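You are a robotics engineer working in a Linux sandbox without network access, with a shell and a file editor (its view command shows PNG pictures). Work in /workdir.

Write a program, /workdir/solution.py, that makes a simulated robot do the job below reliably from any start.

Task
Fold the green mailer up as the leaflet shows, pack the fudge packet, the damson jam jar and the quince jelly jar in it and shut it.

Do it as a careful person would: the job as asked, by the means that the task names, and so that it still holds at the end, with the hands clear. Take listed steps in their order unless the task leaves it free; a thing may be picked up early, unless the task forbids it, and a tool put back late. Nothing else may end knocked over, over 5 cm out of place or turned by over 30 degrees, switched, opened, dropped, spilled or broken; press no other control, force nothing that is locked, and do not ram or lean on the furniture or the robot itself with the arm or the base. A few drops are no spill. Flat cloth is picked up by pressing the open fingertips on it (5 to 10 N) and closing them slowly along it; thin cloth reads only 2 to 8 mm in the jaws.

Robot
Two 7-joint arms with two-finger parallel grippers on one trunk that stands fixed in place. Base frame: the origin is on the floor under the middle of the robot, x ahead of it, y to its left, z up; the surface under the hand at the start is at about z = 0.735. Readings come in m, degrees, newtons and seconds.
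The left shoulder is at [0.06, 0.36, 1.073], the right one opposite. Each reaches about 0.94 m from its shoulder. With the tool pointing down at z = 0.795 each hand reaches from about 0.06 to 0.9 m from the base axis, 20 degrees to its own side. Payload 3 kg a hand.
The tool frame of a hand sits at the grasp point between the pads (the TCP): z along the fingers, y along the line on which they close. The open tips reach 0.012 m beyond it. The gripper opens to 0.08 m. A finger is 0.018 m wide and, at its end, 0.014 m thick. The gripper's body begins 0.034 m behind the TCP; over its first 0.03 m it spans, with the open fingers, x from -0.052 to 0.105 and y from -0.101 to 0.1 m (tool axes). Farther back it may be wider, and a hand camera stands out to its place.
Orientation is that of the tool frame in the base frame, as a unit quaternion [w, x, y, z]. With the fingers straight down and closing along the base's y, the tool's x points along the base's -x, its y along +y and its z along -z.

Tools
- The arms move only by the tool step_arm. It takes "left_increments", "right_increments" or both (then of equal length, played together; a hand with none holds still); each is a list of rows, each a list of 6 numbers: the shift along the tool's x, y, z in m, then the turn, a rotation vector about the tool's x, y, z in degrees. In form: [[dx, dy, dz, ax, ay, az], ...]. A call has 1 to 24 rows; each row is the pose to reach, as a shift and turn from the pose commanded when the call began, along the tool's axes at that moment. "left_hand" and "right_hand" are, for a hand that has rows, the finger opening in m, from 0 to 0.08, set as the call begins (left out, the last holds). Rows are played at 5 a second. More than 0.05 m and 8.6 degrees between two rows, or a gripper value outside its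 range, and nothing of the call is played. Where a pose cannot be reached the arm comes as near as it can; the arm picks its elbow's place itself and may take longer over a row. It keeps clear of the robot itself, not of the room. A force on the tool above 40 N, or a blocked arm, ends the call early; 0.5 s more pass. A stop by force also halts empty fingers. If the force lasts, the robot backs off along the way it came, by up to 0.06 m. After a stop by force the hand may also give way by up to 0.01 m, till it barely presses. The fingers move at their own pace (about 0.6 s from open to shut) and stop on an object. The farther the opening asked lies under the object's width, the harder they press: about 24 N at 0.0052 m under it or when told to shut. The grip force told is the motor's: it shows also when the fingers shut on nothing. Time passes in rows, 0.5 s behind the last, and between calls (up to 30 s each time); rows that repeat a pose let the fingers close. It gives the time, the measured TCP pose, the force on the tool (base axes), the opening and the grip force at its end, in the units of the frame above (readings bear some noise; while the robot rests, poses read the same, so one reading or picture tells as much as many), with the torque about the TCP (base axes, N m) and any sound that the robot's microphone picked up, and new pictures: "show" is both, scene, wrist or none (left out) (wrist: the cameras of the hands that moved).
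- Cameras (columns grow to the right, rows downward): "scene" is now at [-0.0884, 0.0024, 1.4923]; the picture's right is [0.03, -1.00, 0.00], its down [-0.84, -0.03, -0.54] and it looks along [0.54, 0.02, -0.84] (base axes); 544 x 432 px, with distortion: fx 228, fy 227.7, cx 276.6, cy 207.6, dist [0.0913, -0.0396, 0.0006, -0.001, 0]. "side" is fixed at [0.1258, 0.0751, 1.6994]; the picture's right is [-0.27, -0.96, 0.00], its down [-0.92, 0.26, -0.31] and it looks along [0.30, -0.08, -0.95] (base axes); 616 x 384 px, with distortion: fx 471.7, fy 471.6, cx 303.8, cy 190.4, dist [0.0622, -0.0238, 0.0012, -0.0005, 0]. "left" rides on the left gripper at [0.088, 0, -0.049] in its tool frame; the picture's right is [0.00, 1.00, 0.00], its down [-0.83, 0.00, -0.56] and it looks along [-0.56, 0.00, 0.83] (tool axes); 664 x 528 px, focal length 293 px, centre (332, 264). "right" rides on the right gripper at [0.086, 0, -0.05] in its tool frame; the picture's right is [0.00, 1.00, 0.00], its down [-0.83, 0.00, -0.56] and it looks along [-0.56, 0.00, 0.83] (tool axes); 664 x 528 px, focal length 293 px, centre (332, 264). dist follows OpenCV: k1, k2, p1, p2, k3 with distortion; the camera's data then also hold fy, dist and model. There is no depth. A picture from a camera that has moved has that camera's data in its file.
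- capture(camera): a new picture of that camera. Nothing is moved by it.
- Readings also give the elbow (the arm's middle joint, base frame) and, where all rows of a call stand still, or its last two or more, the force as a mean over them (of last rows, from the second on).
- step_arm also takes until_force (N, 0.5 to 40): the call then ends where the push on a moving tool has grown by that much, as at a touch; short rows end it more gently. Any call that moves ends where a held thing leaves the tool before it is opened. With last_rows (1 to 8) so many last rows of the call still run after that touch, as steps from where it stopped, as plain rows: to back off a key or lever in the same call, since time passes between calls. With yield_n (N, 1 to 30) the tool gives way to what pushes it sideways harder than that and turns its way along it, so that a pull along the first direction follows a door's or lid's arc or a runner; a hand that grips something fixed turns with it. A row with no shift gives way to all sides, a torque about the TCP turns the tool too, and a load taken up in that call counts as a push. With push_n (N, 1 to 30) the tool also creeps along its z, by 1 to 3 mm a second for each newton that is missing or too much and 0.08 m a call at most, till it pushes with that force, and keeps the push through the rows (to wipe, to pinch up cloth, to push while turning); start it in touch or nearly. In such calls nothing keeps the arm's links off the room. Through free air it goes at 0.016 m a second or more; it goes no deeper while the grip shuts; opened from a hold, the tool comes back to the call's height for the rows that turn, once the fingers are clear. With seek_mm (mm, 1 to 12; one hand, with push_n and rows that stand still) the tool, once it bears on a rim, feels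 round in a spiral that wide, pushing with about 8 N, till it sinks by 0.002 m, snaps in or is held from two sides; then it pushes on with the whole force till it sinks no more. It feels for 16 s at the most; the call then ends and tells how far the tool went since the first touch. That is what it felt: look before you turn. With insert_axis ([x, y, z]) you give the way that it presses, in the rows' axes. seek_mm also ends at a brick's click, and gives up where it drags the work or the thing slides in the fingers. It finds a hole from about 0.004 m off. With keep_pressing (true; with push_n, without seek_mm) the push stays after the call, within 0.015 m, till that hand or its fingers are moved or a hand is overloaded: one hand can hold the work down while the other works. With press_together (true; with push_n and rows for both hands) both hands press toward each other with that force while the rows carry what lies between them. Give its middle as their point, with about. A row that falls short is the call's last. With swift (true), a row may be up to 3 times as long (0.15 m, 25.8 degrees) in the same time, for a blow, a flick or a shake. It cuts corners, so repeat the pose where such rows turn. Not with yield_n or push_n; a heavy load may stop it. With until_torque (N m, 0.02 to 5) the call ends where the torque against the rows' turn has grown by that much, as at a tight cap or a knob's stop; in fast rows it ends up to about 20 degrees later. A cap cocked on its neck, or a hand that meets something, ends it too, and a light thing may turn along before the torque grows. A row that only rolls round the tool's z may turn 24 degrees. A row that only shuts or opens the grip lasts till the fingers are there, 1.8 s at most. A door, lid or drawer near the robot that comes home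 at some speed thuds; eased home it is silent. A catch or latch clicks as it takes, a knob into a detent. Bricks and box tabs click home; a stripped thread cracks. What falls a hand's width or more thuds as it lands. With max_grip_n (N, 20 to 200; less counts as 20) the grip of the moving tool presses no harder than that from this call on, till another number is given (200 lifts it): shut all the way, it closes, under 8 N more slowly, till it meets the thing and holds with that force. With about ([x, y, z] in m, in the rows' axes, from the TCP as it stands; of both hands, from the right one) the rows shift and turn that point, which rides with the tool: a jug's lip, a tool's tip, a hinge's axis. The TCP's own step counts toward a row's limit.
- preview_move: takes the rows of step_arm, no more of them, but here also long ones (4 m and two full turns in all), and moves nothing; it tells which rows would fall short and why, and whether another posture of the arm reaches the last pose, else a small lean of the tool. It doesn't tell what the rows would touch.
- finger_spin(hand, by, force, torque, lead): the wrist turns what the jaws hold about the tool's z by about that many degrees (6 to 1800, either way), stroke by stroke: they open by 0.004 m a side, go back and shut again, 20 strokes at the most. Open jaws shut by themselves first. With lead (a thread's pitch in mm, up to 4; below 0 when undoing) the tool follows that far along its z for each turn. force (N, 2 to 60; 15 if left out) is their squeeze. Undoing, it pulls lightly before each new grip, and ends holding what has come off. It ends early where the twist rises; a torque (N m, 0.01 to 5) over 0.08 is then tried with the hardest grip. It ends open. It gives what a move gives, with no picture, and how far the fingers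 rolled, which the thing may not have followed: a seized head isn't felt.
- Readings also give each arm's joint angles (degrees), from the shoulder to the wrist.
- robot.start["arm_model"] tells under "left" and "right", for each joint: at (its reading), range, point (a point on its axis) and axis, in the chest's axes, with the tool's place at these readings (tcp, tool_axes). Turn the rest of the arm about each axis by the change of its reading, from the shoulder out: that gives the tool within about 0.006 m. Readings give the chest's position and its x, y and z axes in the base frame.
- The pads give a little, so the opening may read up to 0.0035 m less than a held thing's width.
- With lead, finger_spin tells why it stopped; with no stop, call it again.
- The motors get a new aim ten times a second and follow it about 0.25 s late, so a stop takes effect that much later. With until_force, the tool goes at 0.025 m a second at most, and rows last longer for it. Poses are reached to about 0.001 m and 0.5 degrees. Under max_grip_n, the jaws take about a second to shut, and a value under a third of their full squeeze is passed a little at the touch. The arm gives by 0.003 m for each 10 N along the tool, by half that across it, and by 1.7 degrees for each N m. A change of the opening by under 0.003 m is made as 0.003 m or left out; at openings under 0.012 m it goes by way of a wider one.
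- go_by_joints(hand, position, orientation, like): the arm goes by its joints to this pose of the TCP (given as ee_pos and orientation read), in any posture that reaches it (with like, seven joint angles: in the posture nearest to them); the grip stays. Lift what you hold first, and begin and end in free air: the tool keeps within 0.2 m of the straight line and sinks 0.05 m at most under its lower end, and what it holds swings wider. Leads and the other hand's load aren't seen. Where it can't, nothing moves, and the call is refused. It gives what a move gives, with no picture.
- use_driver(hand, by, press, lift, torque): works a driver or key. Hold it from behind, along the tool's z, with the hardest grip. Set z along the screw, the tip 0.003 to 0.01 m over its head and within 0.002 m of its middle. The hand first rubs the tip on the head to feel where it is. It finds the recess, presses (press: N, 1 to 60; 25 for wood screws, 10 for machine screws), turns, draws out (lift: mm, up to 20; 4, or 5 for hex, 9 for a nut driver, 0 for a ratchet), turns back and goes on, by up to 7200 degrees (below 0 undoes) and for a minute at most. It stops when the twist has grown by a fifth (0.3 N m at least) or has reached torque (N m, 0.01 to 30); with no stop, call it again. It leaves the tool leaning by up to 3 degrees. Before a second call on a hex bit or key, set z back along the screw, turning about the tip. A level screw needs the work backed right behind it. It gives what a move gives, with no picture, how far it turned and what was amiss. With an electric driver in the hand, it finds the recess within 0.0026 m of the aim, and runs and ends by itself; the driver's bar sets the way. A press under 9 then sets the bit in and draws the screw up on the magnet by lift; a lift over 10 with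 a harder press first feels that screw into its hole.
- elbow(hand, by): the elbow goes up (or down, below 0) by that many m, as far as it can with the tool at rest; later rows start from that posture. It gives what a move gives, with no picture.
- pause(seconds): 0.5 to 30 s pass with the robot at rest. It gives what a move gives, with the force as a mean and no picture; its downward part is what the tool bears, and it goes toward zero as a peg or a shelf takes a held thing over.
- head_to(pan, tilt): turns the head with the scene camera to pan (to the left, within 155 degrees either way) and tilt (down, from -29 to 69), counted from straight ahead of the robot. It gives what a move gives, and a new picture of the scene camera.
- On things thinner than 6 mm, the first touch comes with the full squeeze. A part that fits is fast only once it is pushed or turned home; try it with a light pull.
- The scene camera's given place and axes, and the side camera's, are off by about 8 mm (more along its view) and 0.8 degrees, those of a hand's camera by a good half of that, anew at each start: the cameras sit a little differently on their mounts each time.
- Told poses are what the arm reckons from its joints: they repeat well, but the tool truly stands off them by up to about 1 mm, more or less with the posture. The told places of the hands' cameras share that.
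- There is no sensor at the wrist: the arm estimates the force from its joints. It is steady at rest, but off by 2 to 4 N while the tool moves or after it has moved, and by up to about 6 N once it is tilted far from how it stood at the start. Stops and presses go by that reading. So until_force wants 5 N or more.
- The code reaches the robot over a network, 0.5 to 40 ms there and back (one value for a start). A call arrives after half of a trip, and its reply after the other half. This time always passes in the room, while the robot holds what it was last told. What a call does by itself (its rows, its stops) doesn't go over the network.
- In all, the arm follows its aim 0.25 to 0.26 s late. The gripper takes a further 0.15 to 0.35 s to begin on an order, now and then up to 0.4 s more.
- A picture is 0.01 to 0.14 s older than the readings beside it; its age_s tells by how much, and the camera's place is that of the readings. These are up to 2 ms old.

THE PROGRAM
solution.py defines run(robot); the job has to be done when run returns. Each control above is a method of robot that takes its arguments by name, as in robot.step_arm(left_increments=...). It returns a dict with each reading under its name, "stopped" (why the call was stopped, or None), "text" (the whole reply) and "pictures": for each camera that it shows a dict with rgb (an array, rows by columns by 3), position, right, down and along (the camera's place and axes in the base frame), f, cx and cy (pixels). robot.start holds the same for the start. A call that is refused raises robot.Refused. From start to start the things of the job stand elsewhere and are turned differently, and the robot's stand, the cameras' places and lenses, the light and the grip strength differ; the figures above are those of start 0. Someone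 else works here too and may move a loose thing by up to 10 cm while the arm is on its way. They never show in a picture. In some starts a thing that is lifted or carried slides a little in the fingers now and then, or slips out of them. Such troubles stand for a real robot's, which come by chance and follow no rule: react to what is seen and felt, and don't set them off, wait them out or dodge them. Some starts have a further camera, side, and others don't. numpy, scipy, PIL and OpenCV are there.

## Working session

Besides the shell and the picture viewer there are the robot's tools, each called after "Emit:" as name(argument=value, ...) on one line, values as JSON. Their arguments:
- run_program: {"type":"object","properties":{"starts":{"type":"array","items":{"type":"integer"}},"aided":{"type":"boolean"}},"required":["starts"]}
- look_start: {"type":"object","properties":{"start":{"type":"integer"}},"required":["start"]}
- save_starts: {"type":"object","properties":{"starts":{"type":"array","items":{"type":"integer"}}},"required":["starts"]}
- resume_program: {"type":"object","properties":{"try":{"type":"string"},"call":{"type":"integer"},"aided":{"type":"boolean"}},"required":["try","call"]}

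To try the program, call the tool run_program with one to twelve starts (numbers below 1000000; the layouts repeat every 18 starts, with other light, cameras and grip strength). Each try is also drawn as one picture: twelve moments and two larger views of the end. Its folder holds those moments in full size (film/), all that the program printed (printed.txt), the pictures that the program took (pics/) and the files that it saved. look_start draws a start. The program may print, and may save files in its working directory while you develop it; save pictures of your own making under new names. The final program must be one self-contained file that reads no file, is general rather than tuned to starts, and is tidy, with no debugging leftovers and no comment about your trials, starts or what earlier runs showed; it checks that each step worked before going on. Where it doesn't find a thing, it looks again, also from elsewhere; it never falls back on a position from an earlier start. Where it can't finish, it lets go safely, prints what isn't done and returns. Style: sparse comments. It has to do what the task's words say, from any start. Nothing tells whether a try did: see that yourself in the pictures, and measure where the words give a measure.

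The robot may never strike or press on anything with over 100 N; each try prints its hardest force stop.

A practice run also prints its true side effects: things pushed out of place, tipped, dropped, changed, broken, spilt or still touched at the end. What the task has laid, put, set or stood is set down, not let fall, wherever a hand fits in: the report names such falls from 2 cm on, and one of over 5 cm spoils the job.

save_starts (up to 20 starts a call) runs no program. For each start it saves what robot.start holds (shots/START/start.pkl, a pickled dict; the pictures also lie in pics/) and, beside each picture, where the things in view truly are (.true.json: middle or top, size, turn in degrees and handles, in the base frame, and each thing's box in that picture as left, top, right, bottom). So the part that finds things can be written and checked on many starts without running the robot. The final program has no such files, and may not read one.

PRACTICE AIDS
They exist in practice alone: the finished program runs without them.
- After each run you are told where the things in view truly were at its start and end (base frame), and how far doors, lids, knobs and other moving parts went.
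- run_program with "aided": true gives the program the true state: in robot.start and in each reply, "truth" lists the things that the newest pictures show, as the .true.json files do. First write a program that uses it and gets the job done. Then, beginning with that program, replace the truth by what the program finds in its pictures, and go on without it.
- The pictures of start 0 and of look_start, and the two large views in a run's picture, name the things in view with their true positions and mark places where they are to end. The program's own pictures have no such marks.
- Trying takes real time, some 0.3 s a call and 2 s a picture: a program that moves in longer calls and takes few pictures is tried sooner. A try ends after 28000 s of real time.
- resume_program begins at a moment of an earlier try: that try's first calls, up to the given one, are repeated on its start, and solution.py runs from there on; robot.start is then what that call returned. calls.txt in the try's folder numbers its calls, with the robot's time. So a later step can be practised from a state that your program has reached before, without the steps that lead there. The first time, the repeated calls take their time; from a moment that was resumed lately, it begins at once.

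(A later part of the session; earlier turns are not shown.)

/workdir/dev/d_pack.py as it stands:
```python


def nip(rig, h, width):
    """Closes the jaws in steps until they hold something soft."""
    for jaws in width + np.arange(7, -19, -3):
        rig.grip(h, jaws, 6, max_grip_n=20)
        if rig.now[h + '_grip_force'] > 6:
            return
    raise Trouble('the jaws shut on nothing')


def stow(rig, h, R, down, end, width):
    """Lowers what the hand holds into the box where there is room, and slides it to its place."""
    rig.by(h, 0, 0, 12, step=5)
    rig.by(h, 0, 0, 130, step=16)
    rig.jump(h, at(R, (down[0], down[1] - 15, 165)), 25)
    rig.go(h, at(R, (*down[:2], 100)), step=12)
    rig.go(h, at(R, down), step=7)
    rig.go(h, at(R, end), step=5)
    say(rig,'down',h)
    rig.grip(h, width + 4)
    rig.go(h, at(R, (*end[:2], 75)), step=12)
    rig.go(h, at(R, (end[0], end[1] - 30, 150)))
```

```bash
cd /workdir/p; cat b_flat.py; cat c_side.py
```

```text
def slide_blank(rig):
    """Two fingertips slide the flat blank to the middle and turn it, stroke by stroke, until its lid points left."""
    hub, end = vec(0, 40, 0), vec(rig.turning, MIDDLE, 0)
    for _ in range(12):
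        see(rig)
        start, left = rig.box.place() + rig.axes @ hub - (0, 0, TABLE), wrap(-rig.box['yaw'])
        if abs(left) < 5 and np.linalg.norm(end - start) < 15:
            return
        a = left / max(1, np.ceil(abs(left) / 62))
        rig.frame()

        def poses(point, t, z):
            line = a * (t - .5)
            return {h: at(hand(180 + line, line + 90 * SIGN[h], 8), point + rz(line) @ vec(0, 115 * SIGN[h], z), y=21 * SIGN[h])
                    for h in HANDS}

        def play(*marks, **kw):
            return rig.move({h: [poses(*m)[h] for m in marks] for h in HANDS}, **kw)

        for h in sorted(HANDS, key=lambda h: -SIGN[h] * (start[1] - MIDDLE)):
            rig.jump(h, poses(start, 0, 120)[h])
        play((start, 0, 12), jaws=dict.fromkeys(HANDS, 14))
        play((start, 0, -.5), step=3)
        if play(*[(end, t, -.5) for t in np.linspace(0, 1, 2 + int(abs(a) / 4))], step=10, strict=False):
            rig.box.update(zip(('x', 'y', 'yaw'), (*(end - rz(a - left) @ hub)[:2], a - left)))
        rig.move({h: [shifted(rig.aim(h), 0, 0, z) for z in (12, 120)] for h in HANDS})
        rest(rig, *HANDS)
    raise Trouble('the blank did not slide into place')


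def pinch(rig, h):
    rig.grip(h, 0, 5)
    if not 1.5 < rig.opening(h) < 9:
        raise Trouble('the jaws missed the card')


def hold_down(rig, h, point, toward, force=18, jaws=45):
    """Presses two fingertips on flat card, with the wrist leaning out of the way."""
    R = hand(toward + 180, toward, 45)
    rig.travel(h, at(R, (*point, 15), -9), 150, jaws)
    rig.go(h, at(R, (*point, 3 - force / 2.4), -9), step=3)


def pad(lean, y, z):
    """The pose that puts the lower edge of the outer open finger's pad there."""
    return at(hand(180, -90, lean), (40, y, z), y=-40)


def lift_edge(rig):
    """A pad bears on the front edge and carries it up until the back crease keeps it off the table."""
    rig.travel('right', pad(3, -124, 7), 100, 80)
    floor = rig.probe('right', (0, 0, -2.5), 5)[2] - pad(3, 0, 0)[0][2]
    rig.go('right', pad(3, -121, floor + .1))
    crease = rig.probe('right', (0, 2.5, 0), 7)[1] - pad(3, 0, 0)[0][1] + 160.3

    def arc(a):
        r = 161 - np.interp(a, (0, 30), (3, 5))
        return pad(3, crease - r * cs(a), floor + .1 + r * sn(a))

    rig.go('right', arc(0), step=1)
    rig.go('right', *map(arc, np.r_[1:8, 8:49:2]), shifted(arc(48), 0, -30, 6), step=8)
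    return crease - 49


def wall_pose(base, wall, height=47, x=40, camera=180):
    """The pose that holds the front wall at one slope while the base is rolled up to another."""
    p = vec(x, 49 - 98 * cs(base) - height * cs(wall), 1.5 + 98 * sn(base) + height * sn(wall))
    return p, rx(90 - wall) @ hand(camera)


def scoop_wall(rig):
    """The same finger goes under the raised edge, carries it up, and the jaws shut on the wall."""
    def under(a, lean):
        return pad(lean, 49 - 161 * cs(a) + 27 * sn(lean), 161 * sn(a) - 27 * cs(lean))

    rig.travel('right', pad(40, -150, 14), 80, swivel=0)
    rig.go('right', pad(40, -102, 14), *[under(a, 42) for a in (14, 20, 26, 33)], step=8)
    look(rig,'under','right')  #D
    pinch(rig, 'right')


def roll(rig, height, *slopes, **kw):
    """Carries the held front wall through these pairs of base and wall slopes."""
    path = [wall_pose(*(np.array(a) + t * np.subtract(b, a)), height)
            for a, b in zip(slopes, slopes[1:]) for t in np.linspace(0, 1, 9)[1:]]
    rig.go('right', *path, step=10, swing=5, **kw)


def crease_back(rig):
    """Rolls the base up over the lid, and returns how high up the front wall is held."""
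    _, y, z = rig.pose('right')[0]
    height = np.hypot(49 - y, z - 1.5) - 98
    roll(rig, height, (47, 48), (74, 72), (44, 48))
    rig.by('left', 0, 0, 20, step=10)
    hold_down(rig, 'left', (-45, 198), 90, 15, 70)
    roll(rig, height, (44, 48), (92, 86))
    height = rig.probe('right', (0, 0, -2.5), 9, 7)[2] - 99.5
    print('height', height); look(rig,'92','right','scene')  #D
    roll(rig, height, (92, 86), (118, 100), strict=False)
    say(rig,'118',*HANDS); look(rig,'118','right','scene')  #D
    rig.call('pause', seconds=30)
    roll(rig, height, (108, 95), (70, 70))
    return height


def crease_walls(rig):
    """Creases the back and front walls, and sets the mailer down with its front away from the robot."""
    see(rig)
    hold_down(rig, 'left', (20, 80), 90, 17, 60)
    print('crease', lift_edge(rig)); look(rig,'edge','right')  #D
    scoop_wall(rig)
    print('opening', rig.opening('right'))  #D
    height = crease_back(rig)
    rig.by('left', 0, 0, 20, step=10)
    rig.by('left', 0, 70, 60)
    rest(rig, 'left')
    roll(rig, height + 4, (70, 70), (30, 85), (0, 92))
    height = rig.probe('right', (0, 0, -2.5), 9, 8)[2] - 1.5
    roll(rig, height, (0, 92), (0, 106))
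    rig.call('pause', seconds=30)
    roll(rig, height, (0, 106), (0, 75))
    see(rig, 'left', 'scene', front=75, back=55)
    carry(rig, 'right', (*rig.site, 90))
    let_go(rig, 'right')
    rest(rig, 'right')
    see(rig, front=62, back=56)
    check(rig, front=45, back=40)


WORKER = {1: 'left', -1: 'right'}
END = {1: 'R', -1: 'L'}


def front_grip(s, slope, height=47):
    """Holds the front wall at the end away from side s."""
    return on('front', {'front': slope}, -s * (68 if s < 0 else 56), -49 - height), rx(90 - slope) @ hand(90 + 90 * s, 90 + 90 * s, 25)


def drawn_back(pose, by):
    return pose[0] - by * pose[1][:, 2], pose[1]


def take_front(rig, s, slope):
    """Comes down leaning outward, so that the camera passes a side wall that stands."""
    h, held = WORKER[-s], max(slope, 62)
    first = np.clip(slope - 14, 62, 66)
    R, line = front_grip(s, first)[1], min(slope, max(first, slope - 10))
    rig.travel(h, (front_grip(s, line, 95)[0], R), 200, 54, 25)
    rig.go(h, (front_grip(s, line)[0], R), (front_grip(s, slope)[0], front_grip(s, held)[1]), step=10, swing=5)
    pinch(rig, h)
    rig.go(h, front_grip(s, held), step=5)


def let_go(rig, h, jaws=40):
    rig.grip(h, jaws, 3)
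    up = np.cross((1, 0, 0), rig.aim(h)[1][:, 1])
    rig.by(h, *(60 * up * np.sign(up[2])), step=20)


def carry(rig, h, target):
    """Moves the held mailer to a place and heading."""
    held, yaw = rig.aim(h), np.degrees(np.arctan2(rig.axes[1, 0], rig.axes[0, 0]))
    start, path = vec(*rig.origin[:2], yaw), []
    way = vec(*target) - start
    way[2] = wrap(way[2])
    for t in np.linspace(0, 1, 13):
        rig.frame(*(start + t * way))
        path.append(rig.world(shifted(held, 0, 0, 4)))
    rig.go(h, *map(rig.local, path), held, step=20)
    rig.box.update(zip(('x', 'y', 'yaw'), target))


def sideways(s, lean=58):
    return hand(90 + 90 * s, 90 - 90 * s, lean)


def fold_ears(rig, s):
    h, R, folds = WORKER[s], sideways(s), rig.box
    for ear, wall, y in (('bear', 'back', 1), ('fear', 'front', -1)):
        def pose(e, gap=0):
            p, _ = against(R, ear + END[s], {**folds, ear + END[s]: e}, s * 119.4, y * 70, gap=gap)
            up = vec(0, y * cs(folds[wall]), sn(folds[wall]))
            return p + up * (36 - p[2]) / up[2], R

        before = shifted(pose(0, 16), s * 40, 0, 3)
        if y > 0:
            rig.travel(h, before, 150, 0)
        else:
            rig.go(h, before)
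        rig.go(h, pose(0, 16), *map(pose, range(10, 121, 10)), step=8)
        rig.by(h, s * 65, 0, 5)


def raise_side(rig, s):
    h, other, R, name = WORKER[s], WORKER[-s], sideways(s), END[s]

    def pose(a, r):
        return against(R, 'out' + name, {'out' + name: a}, s * (90.8 + r), 0)

    rig.go(h, at(R, (s * 250, 0, 45)))
    rig.by(other, 0, 0, 75, step=15)
    rig.go(h, at(R, (s * 250, 0, 27)), at(R, (s * 190, 0, 27)), step=20)
    rig.by(other, 0, 0, -75, step=10)
    rig.go(h, *[pose(a, np.interp(a, (20, 40, 55, 90), (100, 88, 66, 52))) for a in range(20, 121, 5)], step=10)
    rig.call('pause', seconds=25)
    rig.go(h, shifted(pose(120, 52), s * 70, 0, 60), at(R, (s * 230, 0, 140)))


def prepare_sides(rig):
    """On each side the ears are creased inward and the outer wall upward, while the other hand holds the front."""
    for s in 1, -1:
        h, end = WORKER[s], END[s]
        take_front(rig, s, rig.box['front'])
        if s < 0:
            let_go(rig, h)
            rest(rig, h)
        see(rig, h, 'scene', front=max(62, rig.box['front']))
        fold_ears(rig, s)
        raise_side(rig, s)
        rest(rig, h)
        see(rig, h, 'scene', **{'fear' + end: 80, 'bear' + end: 80, 'out' + end: 62, 'top' + end: 3, 'in' + end: 3})
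        check(rig, **{'out' + end: 40})


def lid_push(s, slope, back=0):
    """One open finger bears on the outside of the wing away from side s."""
    R = hand(90 + 90 * s, 90 + 90 * s, 40)
    return at(R, on('back', {'back': slope}, -s * 88, 174) - vec(0, 28, 0) - back * R[:, 2])


def raise_lid(rig, s, slope):
    h = WORKER[-s]
    rig.travel(h, shifted(lid_push(s, slope, 60), 0, 28, 0), 220, 56)
    rig.go(h, shifted(lid_push(s, slope), 0, 28, 0), step=15)
    rig.go(h, *[lid_push(s, a) for a in np.linspace(slope + 8, 94, 10)], step=6)


def astride(s, roll=0, yaw=0):
    """Fingers either side of the side wall. A roll lowers the palm's inner end, a yaw swings it to the front."""
    return rz(s * yaw) @ ry(-s * roll) @ hand(-90, -90, 22)


def hook(rig, s, z, roll=0, yaw=0):
    """The inner finger draws the inner wall over the ears and down."""
    h, R = WORKER[s], astride(s)
    rig.travel(h, at(R, (s * 240, -2, 86)), 200, 64, 25)
    way = (195, 88), (155, 106), (129, 107), (112, 101), (102, 88), (98, 73), (94, 58), (88, 50)
    rig.go(h, *[at(R, (s * a, -2, b)) for a, b in way], (vec(s * 87.4, -6.5, z + 11.4), astride(s, roll, yaw)), step=10, swing=4)


def bear(rig, h, force):
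    """Sets the downward push of a hand."""
    for _ in range(12):
        miss = force - rig.force(h)[2]
        if abs(miss) < 1.5:
            return
        if not rig.by(h, 0, 0, -np.clip(miss / 3.3, -4, 2.5), step=1, strict=False) and 'limit' in rig.heard:
            return


def clamp(rig, s, limit):
    """The jaws sweep the tab over its slot, and pinch the ears between the two walls."""
    h = WORKER[s]
    for _ in range(8):
        if rig.now[h + '_grip_force'] > 15:
            if rig.opening(h) < limit:
                return
            # Rolling outward lifts a tab that drags on the base.
            rig.go(h, (rig.aim(h)[0] + (0, 0, .4), ry(2 * s) @ rig.aim(h)[1]), strict=False)
        rig.grip(h, 0, 8, strict=False)
        st(rig,s,'shut')  #D
    raise Trouble('the inner wall jammed')


def trap_ears(rig, s):
    """Rolls the first side over. The palm holds up the front wall and the other hand the back, until the jaws pinch both ears."""
    h, other = WORKER[s], WORKER[-s]
    rig.go(other, front_grip(s, 90), step=3)
    hook(rig, s, 43, 6, 14)
    rig.probe(h, (0, 0, -2), 12, 12)
    st(rig,s,'palm')  #D
    rig.grip(other, 20)
    let_go(rig, other, 26)
    rest(rig, other)
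    raise_lid(rig, s, rig.box['back'])
    st(rig,s,'lid')  #D
    clamp(rig, s, 14)
    rig.go(h, (rig.aim(h)[0] + (0, 0, 1), astride(s, 0, 10)), (rig.aim(h)[0] + (0, 0, 1), astride(s)), swing=2)
    st(rig,s,'square')  #D


def latch(rig, s):
    """While the palm presses and the jaws pinch, rolling the wrist levers the tab down into its slot."""
    h = WORKER[s]
    for roll in (2, 4, 6, 8, 10, 12, 8, 4, 0) * 3:
        bear(rig, h, 28)
        if rig.clicks:
            return
        rig.go(h, (rig.aim(h)[0], astride(s, roll)), swing=2, strict=False)
        st(rig,s,f'roll{roll}')  #D
    raise Trouble('the tab did not click into its slot')


def leave_side(rig, s):
    """Presses the roll fully home with open jaws, and looks at it."""
    h = WORKER[s]
    rig.grip(h, 24, 6)
    rig.go(h, (rig.pose(h)[0] + (0, 0, 1), astride(s)), swing=3)
    bear(rig, h, 28)
    st(rig,s,'seat')  #D
    rig.grip(h, 50)
    rig.by(h, 0, -20, 75, step=15)
    rest(rig, h)
    see(rig, front=88, back=89, lid=-.5, **{k + END[s]: 90 for k in ('fear', 'bear', 'out', 'top', 'in')})
    check(rig, front=78, back=80)


def hook_left(rig):
    rig.clicks = 0
    trap_ears(rig, -1)


def latch_left(rig):
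    latch(rig, -1)
    rig.by('left', 0, 25, 0, step=5)
    rig.by('left', 60, 30, 60)
    rest(rig, 'left')
    leave_side(rig, -1)


def hook_right(rig):
    rig.clicks = 0
    take_front(rig, 1, 88)
    hook(rig, 1, 34, 4)
    st(rig,1,'hooked')  #D
    clamp(rig, 1, 11.3)


def latch_right(rig):
    latch(rig, 1)
    let_go(rig, 'right', 26)
    rest(rig, 'right')
    leave_side(rig, 1)
    rig.folds['front'] = 90
```

```bash
cd /workdir/p; cat d_pack.py e_shut.py y_main.py z_dbg.py
```

```text
def lower_in(rig, h, item, R, height, down, end):
    """Carries a held item low to the box, lowers it where there is room, and slides it to its place."""
    def go(x, y, z, step, **kw):
        return rig.go(h, at(R, (x, y, z)), step=step, swing=6, strict=False, **kw) and holds(rig, h, item)

    side = 230 * SIGN[h]
    if not (rig.by(h, 0, 0, 35, step=8, strict=False) and go(side, -15, height + 47, 16)):
        return False
    see(rig, HANDS[h == 'left'], 'scene')
    if not go(side, -15, height + 90, 12):
        return False
    try:
        rig.jump(h, at(R, (down[0], down[1] - 10, height + 90)), 25)
    except Trouble:
        return False
    return go(*down[:2], height + 68, 10) and go(*down, 7, until_force=12) and set_down(rig, h, item, at(R, end))


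def stow(rig, item, height, lean, tilt, down, end):
    """Puts an item into the box. One that slips out on the way is looked for and fetched again."""
    R = ry(tilt) @ hand(-90, -90, lean)
    for _ in range(4):
        h = HANDS[int(item['y'] < rig.box['y'])]
        take(rig, h, item, [hand(0, 0, lean)], height)
        placed = lower_in(rig, h, item, R, height, down, end)
        x, y, _ = rig.pose(h)[0]
        say(rig,f'down {placed}',h)  #D
        if not placed:
            item['x'], item['y'] = rig.measured(h)[0][:2]
            set_down(rig, h, item, at(rig.aim(h)[1], (x, y + 4, down[2] if abs(x) < 130 else height)) if holds(rig, h, item) else rig.aim(h))
        rig.rise(h, 90, 12)
        rig.by(h, 0, -30, 75)
        rest(rig, h)
        look(rig,'in',*CAMERAS,only='back')  #D
        if placed or (abs(x) < 75 and abs(y) < 40 and not outside(rig, item)):
            return
    raise Trouble(f'the {item.name} could not be put in')


def outside(rig, item):
    if not hunt(snap(rig), item, 250):
        return False
    x, y, _ = rig.local((item.place(), DOWN))[0]
    return abs(x) > 95 or abs(y) > 55


def pack(rig):
    fudge, *jars = rig.items
    far, near = sorted(jars, key=lambda jar: -jar['x'])
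    stow(rig, fudge, 5, 20, 6, (-32, 0, 25.5), (-35, 3, 25.5))
    stow(rig, far, 29, 22, 0, (26, 17, 33.5), (0, 19, 32.5))
    stow(rig, near, 29, 22, 0, (33, -18, 33.5), (33, -16, 32.5))


LID = vec(0, 50, 0)


def above(s, lean=0):
    return rx(lean) @ hand(90 - 90 * s, 90 - 90 * s, 10)


def hold_flap(rig, s):
    h = WORKER[s]
    rig.travel(h, at(above(s), LID + (0, 0, 185)), 250, 40, 25)
    pinch(rig, h)


def swing(R, hinge, outward, a, jaws, gap=0):
    """The pose in which the front finger has carried a tab round its hinge by that angle."""
    along, normal = outward * cs(a) - vec(0, sn(a), 0), outward * sn(a) + vec(0, cs(a), 0)
    return at(R, hinge + 38 * along + normal * (1.5 + gap + 7 * abs(cs(a))) + vec(0, jaws / 2 + 7, 0))


def crease_wing(rig, s, last):
    """One finger carries the wing round, then the jaws squeeze it toward the lid until it keeps a right angle."""
    h, R, hinge, outward = WORKER[s], sideways(s, 86), LID + (s * 79.6, 0, 112), vec(s, 0, 0)
    start = swing(R, hinge, outward, 0, 60, 14)
    rig.travel(h, shifted(start, s * 50, 0, 0), 200, 60, 25)
    rig.go(h, start, *[swing(R, hinge, outward, a, 60) for a in range(10, 121, 10)], step=8)
    rig.go(h, at(R, hinge + (-28 * s, -5, 0)), step=5)
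    for jaws in (44, 30, 20, 10, 0):
        if jaws >= last:
            rig.go(h, *[at(R, hinge + (-28 * s, max(jaws / 2 - 35, min(2 - jaws / 2, -1.5)), 0))] * 3, jaws=jaws, step=5)


def leave_wing(rig, s):
    rig.grip(WORKER[s], 60)
    rig.by(WORKER[s], s * 90, 0, 0, step=15)
    rest(rig, WORKER[s])


def vee(lid, flap, jaws=29):
    """The pose in which one fingertip bears on the lid and the other on the flap."""
    R, folds = above(-1, .85 * lid), {'back': 89.5, 'lid': lid, 'flap': flap}
    ridge, across = on('lid', folds, 15, 206.6), R[:, 1] * np.sign(R[1, 1])
    normals = -np.array([panel(k, folds)[0][1:, 2] for k in ('lid', 'flap')])
    yz = np.linalg.solve(normals, 1.5 - jaws / 2 * (normals @ across[1:]) * (1, -1))
    return at(R, ridge + (0, *yz))


def crease_wings(rig):
    see(rig)
    hold_flap(rig, 1)
    crease_wing(rig, -1, 20)
    rig.call('pause', seconds=10)
    leave_wing(rig, -1)
    rig.grip('left', 40)
    rig.by('left', 0, 0, 60)
    rest(rig, 'left')
    see(rig, wingL=88)
    check(rig, wingL=75)
    hold_flap(rig, -1)
    crease_wing(rig, 1, 0)


def crease_flap(rig):
    """A finger carries the flap round, and the open jaws then hold it against the lid."""
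    h, R, hinge, up = 'right', above(-1), LID + (15, 0, 159), vec(0, 0, 1)
    rig.grip(h, 60)
    rig.by(h, 0, 0, 45, step=15)
    start = swing(R, hinge, up, 0, 60, 12)
    rig.go(h, shifted(start, 0, 0, 35), start, step=15)
    rig.go(h, *[swing(R, hinge, up, a, 60) for a in range(10, 111, 10)], step=8)
    rig.go(h, *[vee(-1, 112)] * 4, jaws=29, step=5)
    leave_wing(rig, 1)


def shut(rig):
    """While the left hand pins the box, the right steers the flap in behind the front wall and presses the lid down."""
    def press(lid, lean):
        R = above(-1, lean)
        return at(R, on('lid', {'back': 89.5, 'lid': lid}, 15, 189, -1.5), y=14.5 * np.sign(R[1, 1]))

    see(rig, 'left', 'scene', wingR=100, flap=110)
    check(rig, wingR=75, flap=95)
    R = sideways(1, 75)
    rig.jump('left', at(R, (220, 0, 150)), 25)
    rig.go('left', at(R, (120, -5, 95)), at(R, (86, -5, 83)), jaws=44, step=12)
    rig.probe('left', (0, 0, -2), 10, 9)
    for a, b in (6, 20), (20, 40), (40, 52), (52, 60):
        rig.go('right', *[vee(lid, 114) for lid in np.linspace(a, b, 6)], step=6)
        look(rig,f"L{b} {gf(rig,'right')} {rig.force('right').round()}",'right','scene',only=ONLY)  #D
    rig.go('right', press(63, 45), press(67, 30), press(72, 15), press(80, 8), press(86, 3), step=3, swing=5)
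    bear(rig, 'right', 18); say(rig,'pressed','right')
    rig.call('pause', seconds=30)
    rig.by('right', 0, 0, 40, step=10)
    rig.by('left', 40, 0, 40)
    rest(rig, *HANDS)
    see(rig, lid=88, flap=90, wingL=90, wingR=90)
    check(rig, lid=85)


STAGES = (clear_table, slide_blank, crease_walls, prepare_sides, hook_left, latch_left, hook_right, latch_right, pack,
          crease_wings, crease_flap, shut)

import json, time as _time, traceback
TRUE={'base':'green mailer','front':'front wall','back':'back wall','lid':'lid','flap':'tuck flap'}
for n,w in(('L','left'),('R','right')):
    for k,v in(('fear','front ear'),('bear','back ear'),('out','outer wall'),('top','wall top'),('in','inner wall'),('wing','lid wing')): TRUE[k+n]=w+' '+v
MID={'base':(0,0),'front':(0,-80),'back':(0,80.6),'lid':(0,159.4)}
for n,s in(('L',-1),('R',1)):
    for k,v in(('fear',(108.8,-79)),('bear',(108.8,79)),('out',(122.4,0)),('top',(157.3,0)),('in',(191.3,0)),('wing',(102.5,159.1))): MID[k+n]=(s*v[0],v[1])
TH,NEW,COUNT,LOG,STATES={},{},[0],{},{}
_call=Rig.call
def _counted(self,name,**kw):
    COUNT[0]+=1; r=_call(self,name,**kw)
    if name=='capture':
        LOG[COUNT[0]]=r.get('truth') or []
        for x in LOG[COUNT[0]]: k=x['name'].replace('green mailer ',''); TH[k]=NEW[k]=x
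    else: NEW.clear()
    return r
Rig.call=_counted
def extra(t): return ' | '.join(l for l in t.split('\n') if l and not l.startswith(('time','left_','right_','chest','head','left joints','right joints','stops so','truth')))
def trace(rig,reply):
    if 'as was asked' in (reply['stopped'] or ''): return
    print('  MSG',COUNT[0],extra(reply['text'])[:200]); say(rig,'  ',*HANDS)
def say(rig,tag,*hs):
    for h in hs: print(f"{tag} {h[0]} p={rig.pose(h)[0].round().astype(int)} F={rig.force(h).round().astype(int)} o={rig.opening(h):.0f} q={np.round(rig.now[h+'_joint angles']).astype(int)}".replace('  ',' '))
def true_box(TH=TH,new=NEW):
    folds={k:TH[v]['now'] for k,v in TRUE.items() if 'now' in TH.get(v,{})}
    def fresh(k): return k=='base' or (TRUE[k] in new and fresh(HINGES[k][0]))
    ks=[k for k in MID if TRUE[k] in new and fresh(k)]
    m=TH.get('green mailer')
    if m is None: return None,folds
    if len(ks)<2: return (m['centre'][0]*1000,m['centre'][1]*1000,m['yaw']),folds
    P=np.array([on(k,folds,*MID[k])[:2] for k in ks]); Q=np.array([new[TRUE[k]]['centre'][:2] for k in ks])*1000
    a=(P-P.mean(0))@[1,1j]; b=(Q-Q.mean(0))@[1,1j]; yaw=np.degrees(np.angle((b*a.conj()).sum()))
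    pose=(*(Q.mean(0)-rz(yaw)[:2,:2]@P.mean(0)),yaw)
    for w,e in(('back','bear'),('front','fear')):
        for k in(e+'L',e+'R'):
            if TRUE[w] not in new and TRUE[k] in new:
                c=rz(-yaw)@(vec(*new[TRUE[k]]['centre'])*1000-vec(*pose[:2],735))
                folds[w]=min(np.arange(0,120,.5),key=lambda a:np.linalg.norm(on(k,{**folds,w:a},*MID[k])-c)); TH[TRUE[w]]={'now':folds[w]}
    return pose,folds
def error(rig,tag,item=None):
    if not TH:
        t=rig.box if item is None else item
        return print(COUNT[0],tag,t.name[:6],' '.join(f'{k}={v:.0f}' for k,v in t.items() if abs(v)>4 and k!='z'))
    if item is not None:
        x=TH.get(item.name)
        if x: print(COUNT[0],tag,item.name[:6],f"at {item['x']:.0f},{item['y']:.0f} err {item['x']-1000*x['centre'][0]:.1f},{item['y']-1000*x['centre'][1]:.1f}",f"{wrap(item['yaw']-x['yaw'],180):.1f}"*(item.period>10),f"tilt{x['tilt']}"*(x['tilt']>0))
        return
    pose,folds=true_box(); b=rig.box; d=rz(-pose[2])@vec(b['x']-pose[0],b['y']-pose[1],0)
    print(COUNT[0],tag,f"at {pose[0]:.0f},{pose[1]:.0f},{pose[2]:.0f} err {d[0]:.1f},{d[1]:.1f},{wrap(b['yaw']-pose[2]):.1f}",' '.join(f"{k}={v:.0f}{'?'*(TRUE[k] not in NEW)}"+f"({b[k]-v:+.0f})"*int(abs(b[k]-v)>3) for k,v in folds.items() if abs(v)>4 or abs(b[k]-v)>4),f"t{TH['green mailer']['tilt']}"*(TH['green mailer']['tilt']>0))
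def look(rig,tag,*cams,only=None):
    if not TH: return
    for c in cams or ('scene',): rig.call('capture',camera=c)
    pose,folds=true_box(); m=TH['green mailer']
    d=rig.axes.T@(vec(*pose[:2],735)-rig.origin)
    print(COUNT[0],tag,' '.join(f"{k}={v:.0f}{'?'*(TRUE[k] not in NEW)}" for k,v in folds.items() if abs(v)>2.5 and (only is None or k in only.split())),f"|{d[0]:.0f},{d[1]:.0f},{wrap(pose[2]-np.degrees(np.arctan2(rig.axes[1,0],rig.axes[0,0]))):.1f}",f"t{m['tilt']}"*(m['tilt']>0))
def gf(rig,h): return f"g={rig.now[h+'_grip_force']:.1f}"+' CLICK'*('click' in rig.heard)
VERBOSE=False; ONLY='back lid flap wingL wingR'
def st(rig,s,t):
    A=WORKER[s]; e=END[s]
    F=rig.force(A).round(); M=(rig.axes.T@rig.now[A+'_moment']).round(2); g=gf(rig,A); tail=f"{g} op{rig.opening(A):.1f} {rig.pose(A)[0].round()} {F} {M}"
    if not TH or not VERBOSE: return print(COUNT[0],t,tail)
    for c in CAMERAS: rig.call('capture',camera=c)
    pose,f=true_box(); f={**dict.fromkeys(TRUE,np.nan),**f}; o=f['out'+e]; t2=o+f['top'+e]; i=t2+f['in'+e]
    d=rig.axes.T@(vec(*pose[:2],735)-rig.origin)
    q=lambda k:'?'*(TRUE[k] not in NEW)
    print(COUNT[0],t,f"f{f['front']:.0f}{q('front')} b{f['back']:.0f}{q('back')} l{f['lid']:.0f} o{o:.1f}{q('out'+e)} t{f['top'+e]:.1f}{q('top'+e)} tab{q('in'+e)}={90.83+63.02*cs(o)+6.78*cs(t2)+63.9*cs(i):.2f},{1.5+63.02*sn(o)+6.78*sn(t2)+63.9*sn(i):.1f}",tail,f"box{d[0]:.0f},{d[1]:.0f},{wrap(pose[2]-np.degrees(np.arctan2(rig.axes[1,0],rig.axes[0,0]))):.1f}",'T%s'%TH['green mailer']['tilt'])
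def mark(rig,name):
    STATES[name]=dict(call=COUNT[0],mounts={k:v.tolist() for k,v in rig.mounts.items()},things=[{k:float(v) for k,v in t.items()} for t in (rig.box,*rig.items)],
        origin=rig.origin.tolist(),axes=rig.axes.tolist(),site=list(map(float,rig.site)),folds=dict(rig.folds),more={k:float(v) for k,v in vars(rig).items() if isinstance(v,(float,int))},aided=bool(TH))
    print('@',COUNT[0],name,f"t={rig.now['time']:.0f}")
def restore(rig,S):
    COUNT[0]=S['call']; rig.origin,rig.axes,rig.site=np.array(S['origin']),np.array(S['axes']),np.array(S['site']); vars(rig).update(S['more']); rig.folds=S.get('folds',dict(front=62,back=56))
    for k,v in S['mounts'].items(): rig.mounts[k][:]=v
    for t,v in zip((rig.box,*rig.items),S['things']): t.update(v)
    for x in rig.robot.start.get('truth') or (): TH[x['name'].replace('green mailer ','')]=x
RESUME=STOP=None
def run(robot):
    rig=Rig(robot); names=[f.__name__ for f in STAGES]; first=0
    if RESUME: restore(rig,RESUME[1]); first=names.index(RESUME[0])
    try:
        for f in STAGES[first:]:
            if f.__name__==STOP: break
            mark(rig,f.__name__); f(rig)
        else: print('DONE')
        mark(rig,STOP or 'end')
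    except Exception as e:
        print('FAILED',COUNT[0],repr(e),[f'{x.name}:{x.lineno}' for x in traceback.extract_tb(e.__traceback__)][1:])
    json.dump(STATES,open('states.json','w')); json.dump(LOG,open('truth.json','w'))
```

```bash
cd /workdir/p; cat v_eye.py w_look.py x_item.py
```

```text
def ramp(a, low, high):
    return np.clip((a - low) / (high - low), 0, 1)


class Picture:
    """A camera's picture, with its colours taken relative to the wooden table."""

    def __init__(self, data, mount):
        self.eye, self.mount = 1000 * vec(*data['position']), mount
        self.axes = np.array([data['right'], data['down'], data['along']], float)
        self.focal, self.centre = vec(data['f'], data.get('fy', data['f'])), vec(data['cx'], data['cy'])
        self.barrel = data.get('dist', (0, 0))[:2]
        r, g, b = cv2.split(np.log(cv2.GaussianBlur(np.float32(data['rgb']), (0, 0), .8) + 4))
        wood = (r - g > .03) & (r - g < .36) & (g - b > .15)
        green, blue, light = (c - (np.median(c[wood]) if wood.any() else 0) for c in (g - r, b - g, g))
        card = ramp(green, .05, .55)
        other = 1 - ramp(green, .3, .42)
        self.maps = {'card': card * ramp(blue, .6, .4),
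                     'green': ramp(green, .42, .56) * ramp(blue, .6, .4),
                     'wood': ramp(abs(green), .16, .08) * ramp(blue, .22, .12),
                     'damson': ramp(blue, .3, .6) * ramp(green, .2, .1),
                     'quince': ramp(green, -.1, -.24) * ramp(blue, .3, .15),
                     'fudge': ramp(green + blue, .03, .23) * ramp(blue, .34, .24) * ramp(light, .05, .25) * other,
                     'jar': ramp(np.hypot(green / .32, blue / .4), .15, .9) * other,
                     'packet': ramp(green + blue, .02, .24) * other}
        for name in 'damson', 'quince', 'fudge', 'jar', 'packet':
            self.maps[name] = cv2.morphologyEx(self.maps[name], cv2.MORPH_CLOSE, np.ones((3, 3)))

    def project(self, points):
        """Pixels and depths of points in the base frame."""
        tilt = Rotation.from_rotvec(self.mount[3:], degrees=True).as_matrix()
        p = ((points - self.eye) @ self.axes.T - self.mount[:3]) @ tilt
        xy = p[..., :2] / np.maximum(p[..., 2:], 1)
        r = np.minimum((xy ** 2).sum(-1, keepdims=True), 2.5)
        return self.centre + self.focal * xy * (1 + r * (self.barrel[0] + r * self.barrel[1])), p[..., 2]

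    def read(self, name, pixels):
        return sample(self.maps[name], pixels)


def sample(image, pixels):
    return map_coordinates(image, np.moveaxis(pixels[..., ::-1], -1, 0), order=1)


def oblong(x0, x1, y0, y1):
    return (x0, y0), (x1, y0), (x1, y1), (x0, y1)


def prism(outline, low, high):
    return np.array([(x, y, z) for z in (low, high) for x, y in outline], float)


EAR = (87.4, 51), (132.5, 51), (132.5, 94), (105, 110), (87.4, 110)
OUTLINES = {'base': oblong(-90.8, 90.8, -49, 49), 'front': oblong(-87.4, 87.4, -112, -49),
            'back': oblong(-87.4, 87.4, 49, 112), 'lid': oblong(-79.6, 79.6, 112, 206.6),
            'flap': [(s * x, y) for s in (-1, 1) for x, y in ((74.5, 206.6), (74.5, 245), (69, 258), (56, 263))]}
for _end, _s in (('L', -1), ('R', 1)):
    for _name, _outline in (
            ('fear', [(x, -y) for x, y in EAR]), ('bear', EAR), ('out', oblong(90.8, 153.8, -50, 50)),
            ('top', oblong(153.8, 160.6, -49, 49)), ('in', ((160.6, -45), (221.9, -42.5), (221.9, 42.5), (160.6, 45))),
            ('wing', ((79.6, 115), (96, 117), (112, 126), (126, 141), (133, 157), (133, 181), (79.6, 199)))):
        OUTLINES[_name + _end] = [(_s * x, y) for x, y in _outline]


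class Thing(dict):
    """A place, a heading and fold angles, with the convex solids that they arrange."""

    def __init__(self, name, colour, edge, solid=None, period=360):
        super().__init__(dict.fromkeys(('x', 'y', 'z', 'yaw', *HINGES), 0.0), z=TABLE)
        self.name, self.colour, self.edge, self.solid, self.period = name, colour, edge, solid, period
        self.width = 0 if solid is None else np.ptp(solid[:, 1])
        self.loose = dict(x=20, y=20, yaw=20) if period > 10 else dict(x=20, y=20)

    def place(self):
        return vec(self['x'], self['y'], self['z'])

    def parts(self):
        if self.solid is not None:
            return [self.solid]
        return [prism(OUTLINES[k], -1.5, 1.5) @ R.T + t for k in OUTLINES for R, t in [panel(k, self)]]

    def solids(self):
        return [p @ rz(self['yaw']).T + self.place() for p in self.parts()]

    def spots(self):
        """Points that should show the thing's colour and, round an item, points that should not."""
        inside = np.vstack([(p[len(p) // 2:] - p[len(p) // 2:].mean(0)) * k + p[len(p) // 2:].mean(0)
                            for p in self.parts() for k in ((.7,) if self.solid is None else (.2, .5, .8))])
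        if self.solid is None:
            return inside, np.full(len(inside), 1 / len(inside))
        around = prism(circle(62, 12), 0, 0)[:12]
        return np.vstack([inside, around]), np.r_[np.full(len(inside), 1 / len(inside)), np.full(12, -1 / 12)]


def circle(radius, n):
    return [(radius * cs(a), radius * sn(a)) for a in np.arange(n) * 360 / n]


def search(pictures, thing, xs, ys, yaws):
    """Puts the thing where its colour is on a grid of places, and tells how well that agrees (1 at best)."""
    spots, weights = thing.spots()
    grid = np.stack(np.meshgrid(xs, ys, thing['z']), -1).reshape(-1, 1, 3)
    best = -1
    for yaw in yaws:
        points = grid + spots @ rz(yaw).T
        seen, known = 0, .3
        for picture in pictures:
            pixels = picture.project(points)[0]
            own = picture.read(thing.colour, pixels)
            seen, known = seen + own, known + np.maximum(own, picture.read('wood', pixels))
        score = seen / np.maximum(known, 1) @ weights
        if score.max() > best:
            best = score.max()
            thing['x'], thing['y'], _ = grid[score.argmax(), 0]
            thing['yaw'] = yaw
    return best


def outline(picture, thing):
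    """Points on the expected silhouette, as blends of the solids' corners, and their outward normals."""
    solids = thing.solids()
    pixels, depth = picture.project(np.vstack(solids))
    mask, blends, normals, first = np.zeros(picture.maps['wood'].shape, np.uint8), [], [], 0
    for solid in solids:
        own, first = np.arange(first, first + len(solid)), first + len(solid)
        if depth[own].min() < 25:
            continue
        n = len(solid) // 2
        face = own[n:] if (picture.eye - solid[0]) @ (solid[n] - solid[0]) > 0 else own[:n]
        # Cut edges of card and shaded sides of the packet look like wood, so only the face turned to the camera counts.
        if thing.solid is None:
            own = face
        hull = own[cv2.convexHull(np.float32(pixels[own]), returnPoints=False)[:, 0]]
        cv2.fillConvexPoly(mask, np.int32(pixels[hull] * 8), 1, shift=3)
        for i, j in zip(hull, np.roll(hull, -1)):
            if thing.period > 1 and not (i in face and j in face):
                continue
            along = pixels[j] - pixels[i]
            n = min(int(np.hypot(*along) / 5 + .6), 60)
            blends += [(i, j, (k + .5) / n) for k in range(n)]
            normals += [vec(along[1], -along[0]) / (np.hypot(*along) + 1e-9)] * n
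    blends, normals = np.reshape(blends, (-1, 3)), np.reshape(normals, (-1, 2))
    mix = np.zeros((len(blends), first))
    for ends, share in (blends[:, 0], 1 - blends[:, 2]), (blends[:, 1], blends[:, 2]):
        mix[np.arange(len(mix)), ends.astype(int)] = share
    free = sample(np.float32(1 - mask), picture.project(mix @ np.vstack(solids))[0] + 2.5 * normals) > .9
    return mix[free], normals[free]


def edges(picture, thing, reach):
    """Where the thing really ends against the table, within that many mm of each point of its outline."""
    solids = thing.solids()
    mix, normals = outline(picture, thing)
    pixels, depth = picture.project(mix @ np.vstack(solids))
    scale = picture.focal[0] / np.maximum(depth, 25)
    limit = np.clip(reach * scale, 2.5, 60)
    steps = np.arange(-int(limit.max(initial=3)) - 3, limit.max(initial=3) + 6)
    rays = pixels[:, None] + steps[:, None] * normals[:, None]
    own, wood = picture.read(thing.edge, rays), picture.read('wood', rays)
    a, b = own[:, 2:-4], own[:, 3:-3]
    offset = steps[2:-4] + (a - .5) / np.maximum(a - b, 1e-3)
    clean = (own[:, :-6] + own[:, 1:-5] > 1.2) & (wood[:, 5:-1] + wood[:, 6:] > 1.2)
    far = np.where((a >= .5) & (b < .5) & clean, abs(offset), np.inf)
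    offset, found = offset[np.arange(len(far)), far.argmin(1)], far.min(1) < limit
    margin = np.maximum(3, 4 * scale)[:, None] * normals
    wrong = ~found & (np.maximum(picture.read('wood', pixels - margin), picture.read(thing.colour, pixels + margin)) > .7)
    return (picture, mix[found], normals[found], (pixels * normals).sum(1)[found] + offset[found],
            np.maximum(.7, .6 * scale[found]), wrong.sum())


def fit(pictures, thing, loose, mounts=(), reaches=(24, 18, 12, 8, 5, 3, 3)):
    """Fits the loose numbers, given with their spreads, to the silhouettes; tells what share of these agrees."""
    free = [(thing, k, thing[k], spread) for k, spread in loose.items()]
    free += [(m, k, 0, spread) for m in mounts for k, spread in enumerate((6, 6, 6, .6, .6, .6))]
    spreads = vec(*[f[3] for f in free])
    for reach in reaches:
        found = [edges(p, thing, reach) for p in pictures]

        def misses():
            corners = np.vstack(thing.solids())
            return np.concatenate([((p.project(mix @ corners)[0] * normals).sum(1) - goal) / noise
                                   for p, mix, normals, goal, noise, _ in found])

        miss, slopes = misses(), []
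        for owner, k, _, _ in free:
            owner[k] += .01
            slopes.append((misses() - miss) / .01)
            owner[k] -= .01
        J, step = np.array(slopes).T, np.zeros(len(free))
        drift = vec(*[owner[k] - prior for owner, k, prior, _ in free])
        for _ in range(5):
            weight = .2 / (1 + ((miss + J @ step) / (reach / 3)) ** 2)
            step = -np.linalg.solve(J.T * weight @ J + np.diag(spreads ** -2), J.T * weight @ miss + drift / spreads ** 2)
        for (owner, k, _, _), d in zip(free, step):
            owner[k] += d
    good = (abs(miss + J @ step) < 2.5).sum()
    return good / (len(miss) + sum(f[5] for f in found) + 8)


def things():
    jar = prism(circle(21.6, 16), 0, 40)
    return (Thing('green mailer', 'green', 'card'), Thing('fudge packet', 'fudge', 'packet', prism(oblong(-39, 39, -21, 21), 0, 19), 180),
            Thing('damson jam jar', 'damson', 'jar', jar, 1), Thing('quince jelly jar', 'quince', 'jar', jar, 1))


def snap(rig, *cameras):
    return [Picture(rig.call('capture', camera=c)['pictures'][c], rig.mounts[c]) for c in cameras or CAMERAS]


def rest(rig, *hands, height=150):
    """Beside the work, with the hand's camera looking at it."""
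    for h in hands:
        s = SIGN[h]
        rig.rise(h, height)
        rig.jump(h, rig.local(at(hand(-90 * s, 90 * s, 65), (*rig.site + (0, 240 * s), TABLE + 200))), 25)


def hunt(pictures, thing, near=None):
    """Searches the table, or only that many mm round the thing's last place."""
    step, period = (15, 360) if thing.solid is None else (7, thing.period)
    xs, ys, yaws = np.arange(200, 850, step), np.arange(-600, 620, step), np.arange(0, period, 10)
    if near:
        xs, ys = (thing[k] + np.arange(-near, near + 1, step) for k in 'xy')
    last = dict(thing)
    if search(pictures, thing, xs, ys, yaws) > .4:
        return True
    thing.update(last)
    return False


def find(rig, item):
    """Looks for an item from the resting places, and then from nearer by."""
    rest(rig, *HANDS)
    pictures = snap(rig)
    for h, x in (None, 0), ('left', 380), ('right', 380), ('left', 560), ('right', 560):
        if h:
            rig.jump(h, rig.local((vec(x, 360 * SIGN[h], TABLE + 280), DOWN)))
            pictures += snap(rig, h, 'scene')
            rest(rig, h)
        if hunt(pictures, item) and fit(pictures, item, item.loose) > .3:
            return
    raise Trouble(f'the {item.name} was not found')


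def see(rig, *cameras, **folds):
    """Measures the mailer and works in its frame from then on. Folds are expected near the angles last given."""
    rig.folds.update(folds)
    box, loose = rig.box, dict(x=15, y=15, yaw=8, **{k: 10 for k, a in rig.folds.items() if a not in (0, 90)})
    box.update(dict.fromkeys(HINGES, 0), **rig.folds)
    for lost in False, True, True:
        pictures, last = snap(rig, *cameras), dict(box)
        if not lost or hunt(pictures, box, 150):
            quality = fit(pictures, box, loose)
            error(rig, f'see {quality:.2f}')  #D
            if quality > .6:
                return rig.frame(box['x'], box['y'], box['yaw'])
        box.update(last)
    raise Trouble('the mailer does not look as it should')


def check(rig, **least):
    for fold, angle in least.items():
        if rig.box[fold] < angle:
            raise Trouble(f'the fold "{fold}" stands at only {rig.box[fold]:.0f} degrees')


def bare(pictures, xy):
    """Whether some picture shows bare table at each of these places."""
    points = np.insert(np.asarray(xy, float), 2, TABLE, axis=-1)
    return np.max([p.read('wood', p.project(points)[0]) for p in pictures], axis=0) > .5


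def choose_site(rig, pictures):
    """As far out as is handy, with room before the leaflet to turn the blank."""
    grid = np.stack(np.meshgrid(np.arange(580, 740, 8), np.arange(-200, 201, 8)), -1).reshape(-1, 2) + (0, MIDDLE)
    taken = grid[~bare(pictures, grid)]
    for thing in rig.box, *rig.items:
        for solid in thing.solids():
            hull = cv2.convexHull(np.float32(solid[:, :2]))
            taken = [p for p in taken if cv2.pointPolygonTest(hull, tuple(map(float, p)), True) < -18]
    rig.turning = min([480, *(x - np.sqrt(245 ** 2 - (y - MIDDLE) ** 2) for x, y in taken)])
    rig.site = vec(np.clip(rig.turning + 60, 440, 470), MIDDLE)
    rig.turning = max(rig.turning, 395.0)
    print('site', rig.turning, rig.site)  #D


def survey(rig):
    """Finds everything, and learns from several views of the blank how the cameras really sit."""
    rig.call('head_to', pan=0, tilt=55)
    rest(rig, *HANDS)
    for _ in range(3):
        pictures = snap(rig, 'scene')
        for h in HANDS:
            for x, camera in (440, 180), (520, 0):
                rig.jump(h, rig.local((vec(x, 60 + 60 * SIGN[h], TABLE + 240), hand(camera))))
                pictures += snap(rig, h)
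            rest(rig, h)
            pictures += snap(rig, h)
        if hunt(pictures, rig.box):
            quality = fit(pictures, rig.box, dict(x=30, y=30, yaw=20), rig.mounts.values(), (30, 24, 18, 12, 8, 5, 3, 2, 2))
            error(rig, f'survey {quality:.2f}')  #D
            if quality > .8:
                break
        for mount in rig.mounts.values():
            mount[:] = 0
    else:
        raise Trouble('the blank was not found')
    for item in rig.items:
        if not hunt(pictures, item) or fit(pictures, item, item.loose) < .3:
            find(rig, item)
    choose_site(rig, pictures)
    return pictures


HOVER = 105


def nip(rig, h, width):
    """Closes the jaws in steps until they hold something soft."""
    for jaws in width + np.arange(1, -18, -3):
        rig.grip(h, jaws, 6, max_grip_n=20)
        if rig.now[h + '_grip_force'] > 6:
            return


def holds(rig, h, item):
    return abs(rig.opening(h) - item.width + 2) < 7 and rig.now[h + '_grip_force'] > 2


def grasp(rig, h, item, bearings, height):
    """The handiest bearing for an item, and the turn from it that its shape, its neighbours and the arm ask for."""
    parts = np.vstack([BULK, (0, 47, TIP), (0, -47, TIP)])

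    def cost(R, a):
        p, Q = at(rz(a) @ R, item.place() + (0, 0, height))
        low = [b[:2] for b in parts @ Q.T + p if b[2] < TABLE + 48]
        room = min([45, *(np.linalg.norm(b - other.place()[:2]) for b in low for other in rig.items if other is not item)])
        return 30 * (45 - room) + abs(a) + max(rig.posture(h, (p + (0, 0, z), Q), 25)[0] for z in (0, HOVER - height))

    turns = wrap(item['yaw'] + vec(0, 180)) if item.period > 1 else (0, -45, 45, -90, 90)
    least, i, a = min((cost(R, a) + 30 * i, i, a) for i, R in enumerate(bearings) for a in turns)
    if least == np.inf:
        raise Trouble(f'the {item.name} is out of reach')
    return bearings[i], a


def take(rig, h, item, bearings, height):
    """Picks an item up by a little. It is looked at again on the way down, as it may have been moved."""
    def pose(z):
        turned = a + wrap(item['yaw'] - a, 180) if item.period > 1 else a
        return rig.local(at(rz(turned) @ R, item.place() + (0, 0, z)))

    level = None
    for _ in range(14):
        if level is None:
            level, (R, a) = HOVER, grasp(rig, h, item, bearings, height)
            rig.travel(h, pose(level), level, 80, 25)
        was, pictures = item.place(), snap(rig, h)
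        if not hunt(pictures, item, 140) or (quality := fit(pictures, item, item.loose)) < .25:
            print('unseen', level)  #D
            if level == HOVER:
                find(rig, item)
            level = None
            continue
        error(rig, f'take {level} {quality:.2f}', item)  #D
        settled, level = level < HOVER and np.linalg.norm(item.place() - was) < 8, 60
        rig.go(h, pose(level), step=25)
        if not settled:
            continue
        if rig.go(h, pose(height), step=8, until_force=9, strict=False):
            if item.period > 1:
                nip(rig, h, item.width)
            else:
                rig.grip(h, 0, 6, max_grip_n=200)
            if holds(rig, h, item) and rig.by(h, 0, 0, 12, step=5, strict=False) and holds(rig, h, item):
                rig.load = h
                return R
        say(rig, 'missed', h)  #D
        rig.grip(h, 80, max_grip_n=200)
        level = None
    raise Trouble(f'the {item.name} could not be picked up')


def set_down(rig, h, item, pose):
    """Lowers a held item until it stands, and lets go."""
    rig.go(h, pose, step=5, until_force=9, strict=False)
    held = holds(rig, h, item)
    rig.grip(h, item.width + 5, max_grip_n=200)
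    rig.load = None
    return held


def park(rig, item, pictures):
    """Stands an item aside, out of the way of the blank and the hands."""
    h = HANDS[int(item['y'] < rig.box['y'])]
    others = [other.place()[:2] for other in rig.items if other is not item]
    out, height = (410, 5) if item.period > 1 else (470, 12)
    ring = np.array(circle(55, 12))
    spots = [vec(x, MIDDLE + SIGN[h] * y) for x in range(380, 621, 20) for y in (out, out + 30, out + 60)]
    spots = [p for p in spots if all(np.linalg.norm(p - o) > 105 for o in others)
             and (bare(pictures, p + ring) | (np.linalg.norm(p + ring - item.place()[:2], axis=1) < 60)).all()]
    if not spots:
        raise Trouble(f'there is no room to stand the {item.name} aside')
    spot = min(spots, key=lambda p: np.linalg.norm(p - item.place()[:2]) + abs(p[0] - 460))
    for _ in range(4):
        R = take(rig, h, item, (hand(180, 0, 18), hand(180, 0, 33)), height)
        way = np.linspace(item.place()[:2], spot, 20)
        lift = 47 if min(np.linalg.norm(way - o, axis=1).min() for o in others) < 85 else 12
        rig.by(h, 0, 0, lift - 12, step=12, strict=False)
        if rig.go(h, at(R, (*spot, height + lift)), at(R, (*spot, height + 10)), step=16, swing=6, strict=False) \
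                and set_down(rig, h, item, at(R, (*spot, height))):
            item.update(x=spot[0], y=spot[1], yaw=0)
            rig.grip(h, 70, 2)
            return rest(rig, h)
        say(rig, 'lost', h)  #D
        item['x'], item['y'] = rig.pose(h)[0][:2]
        if holds(rig, h, item):
            set_down(rig, h, item, at(rig.pose(h)[1], (item['x'], item['y'], height)))
        rig.grip(h, 80, max_grip_n=200)
    raise Trouble(f'the {item.name} could not be stood aside')


def clear_table(rig):
    pictures = survey(rig)
    for item in sorted(rig.items, key=lambda item: -abs(item['y'])):
        if item.period > 1 or item['y'] < MIDDLE + 450:
            park(rig, item, pictures)
```

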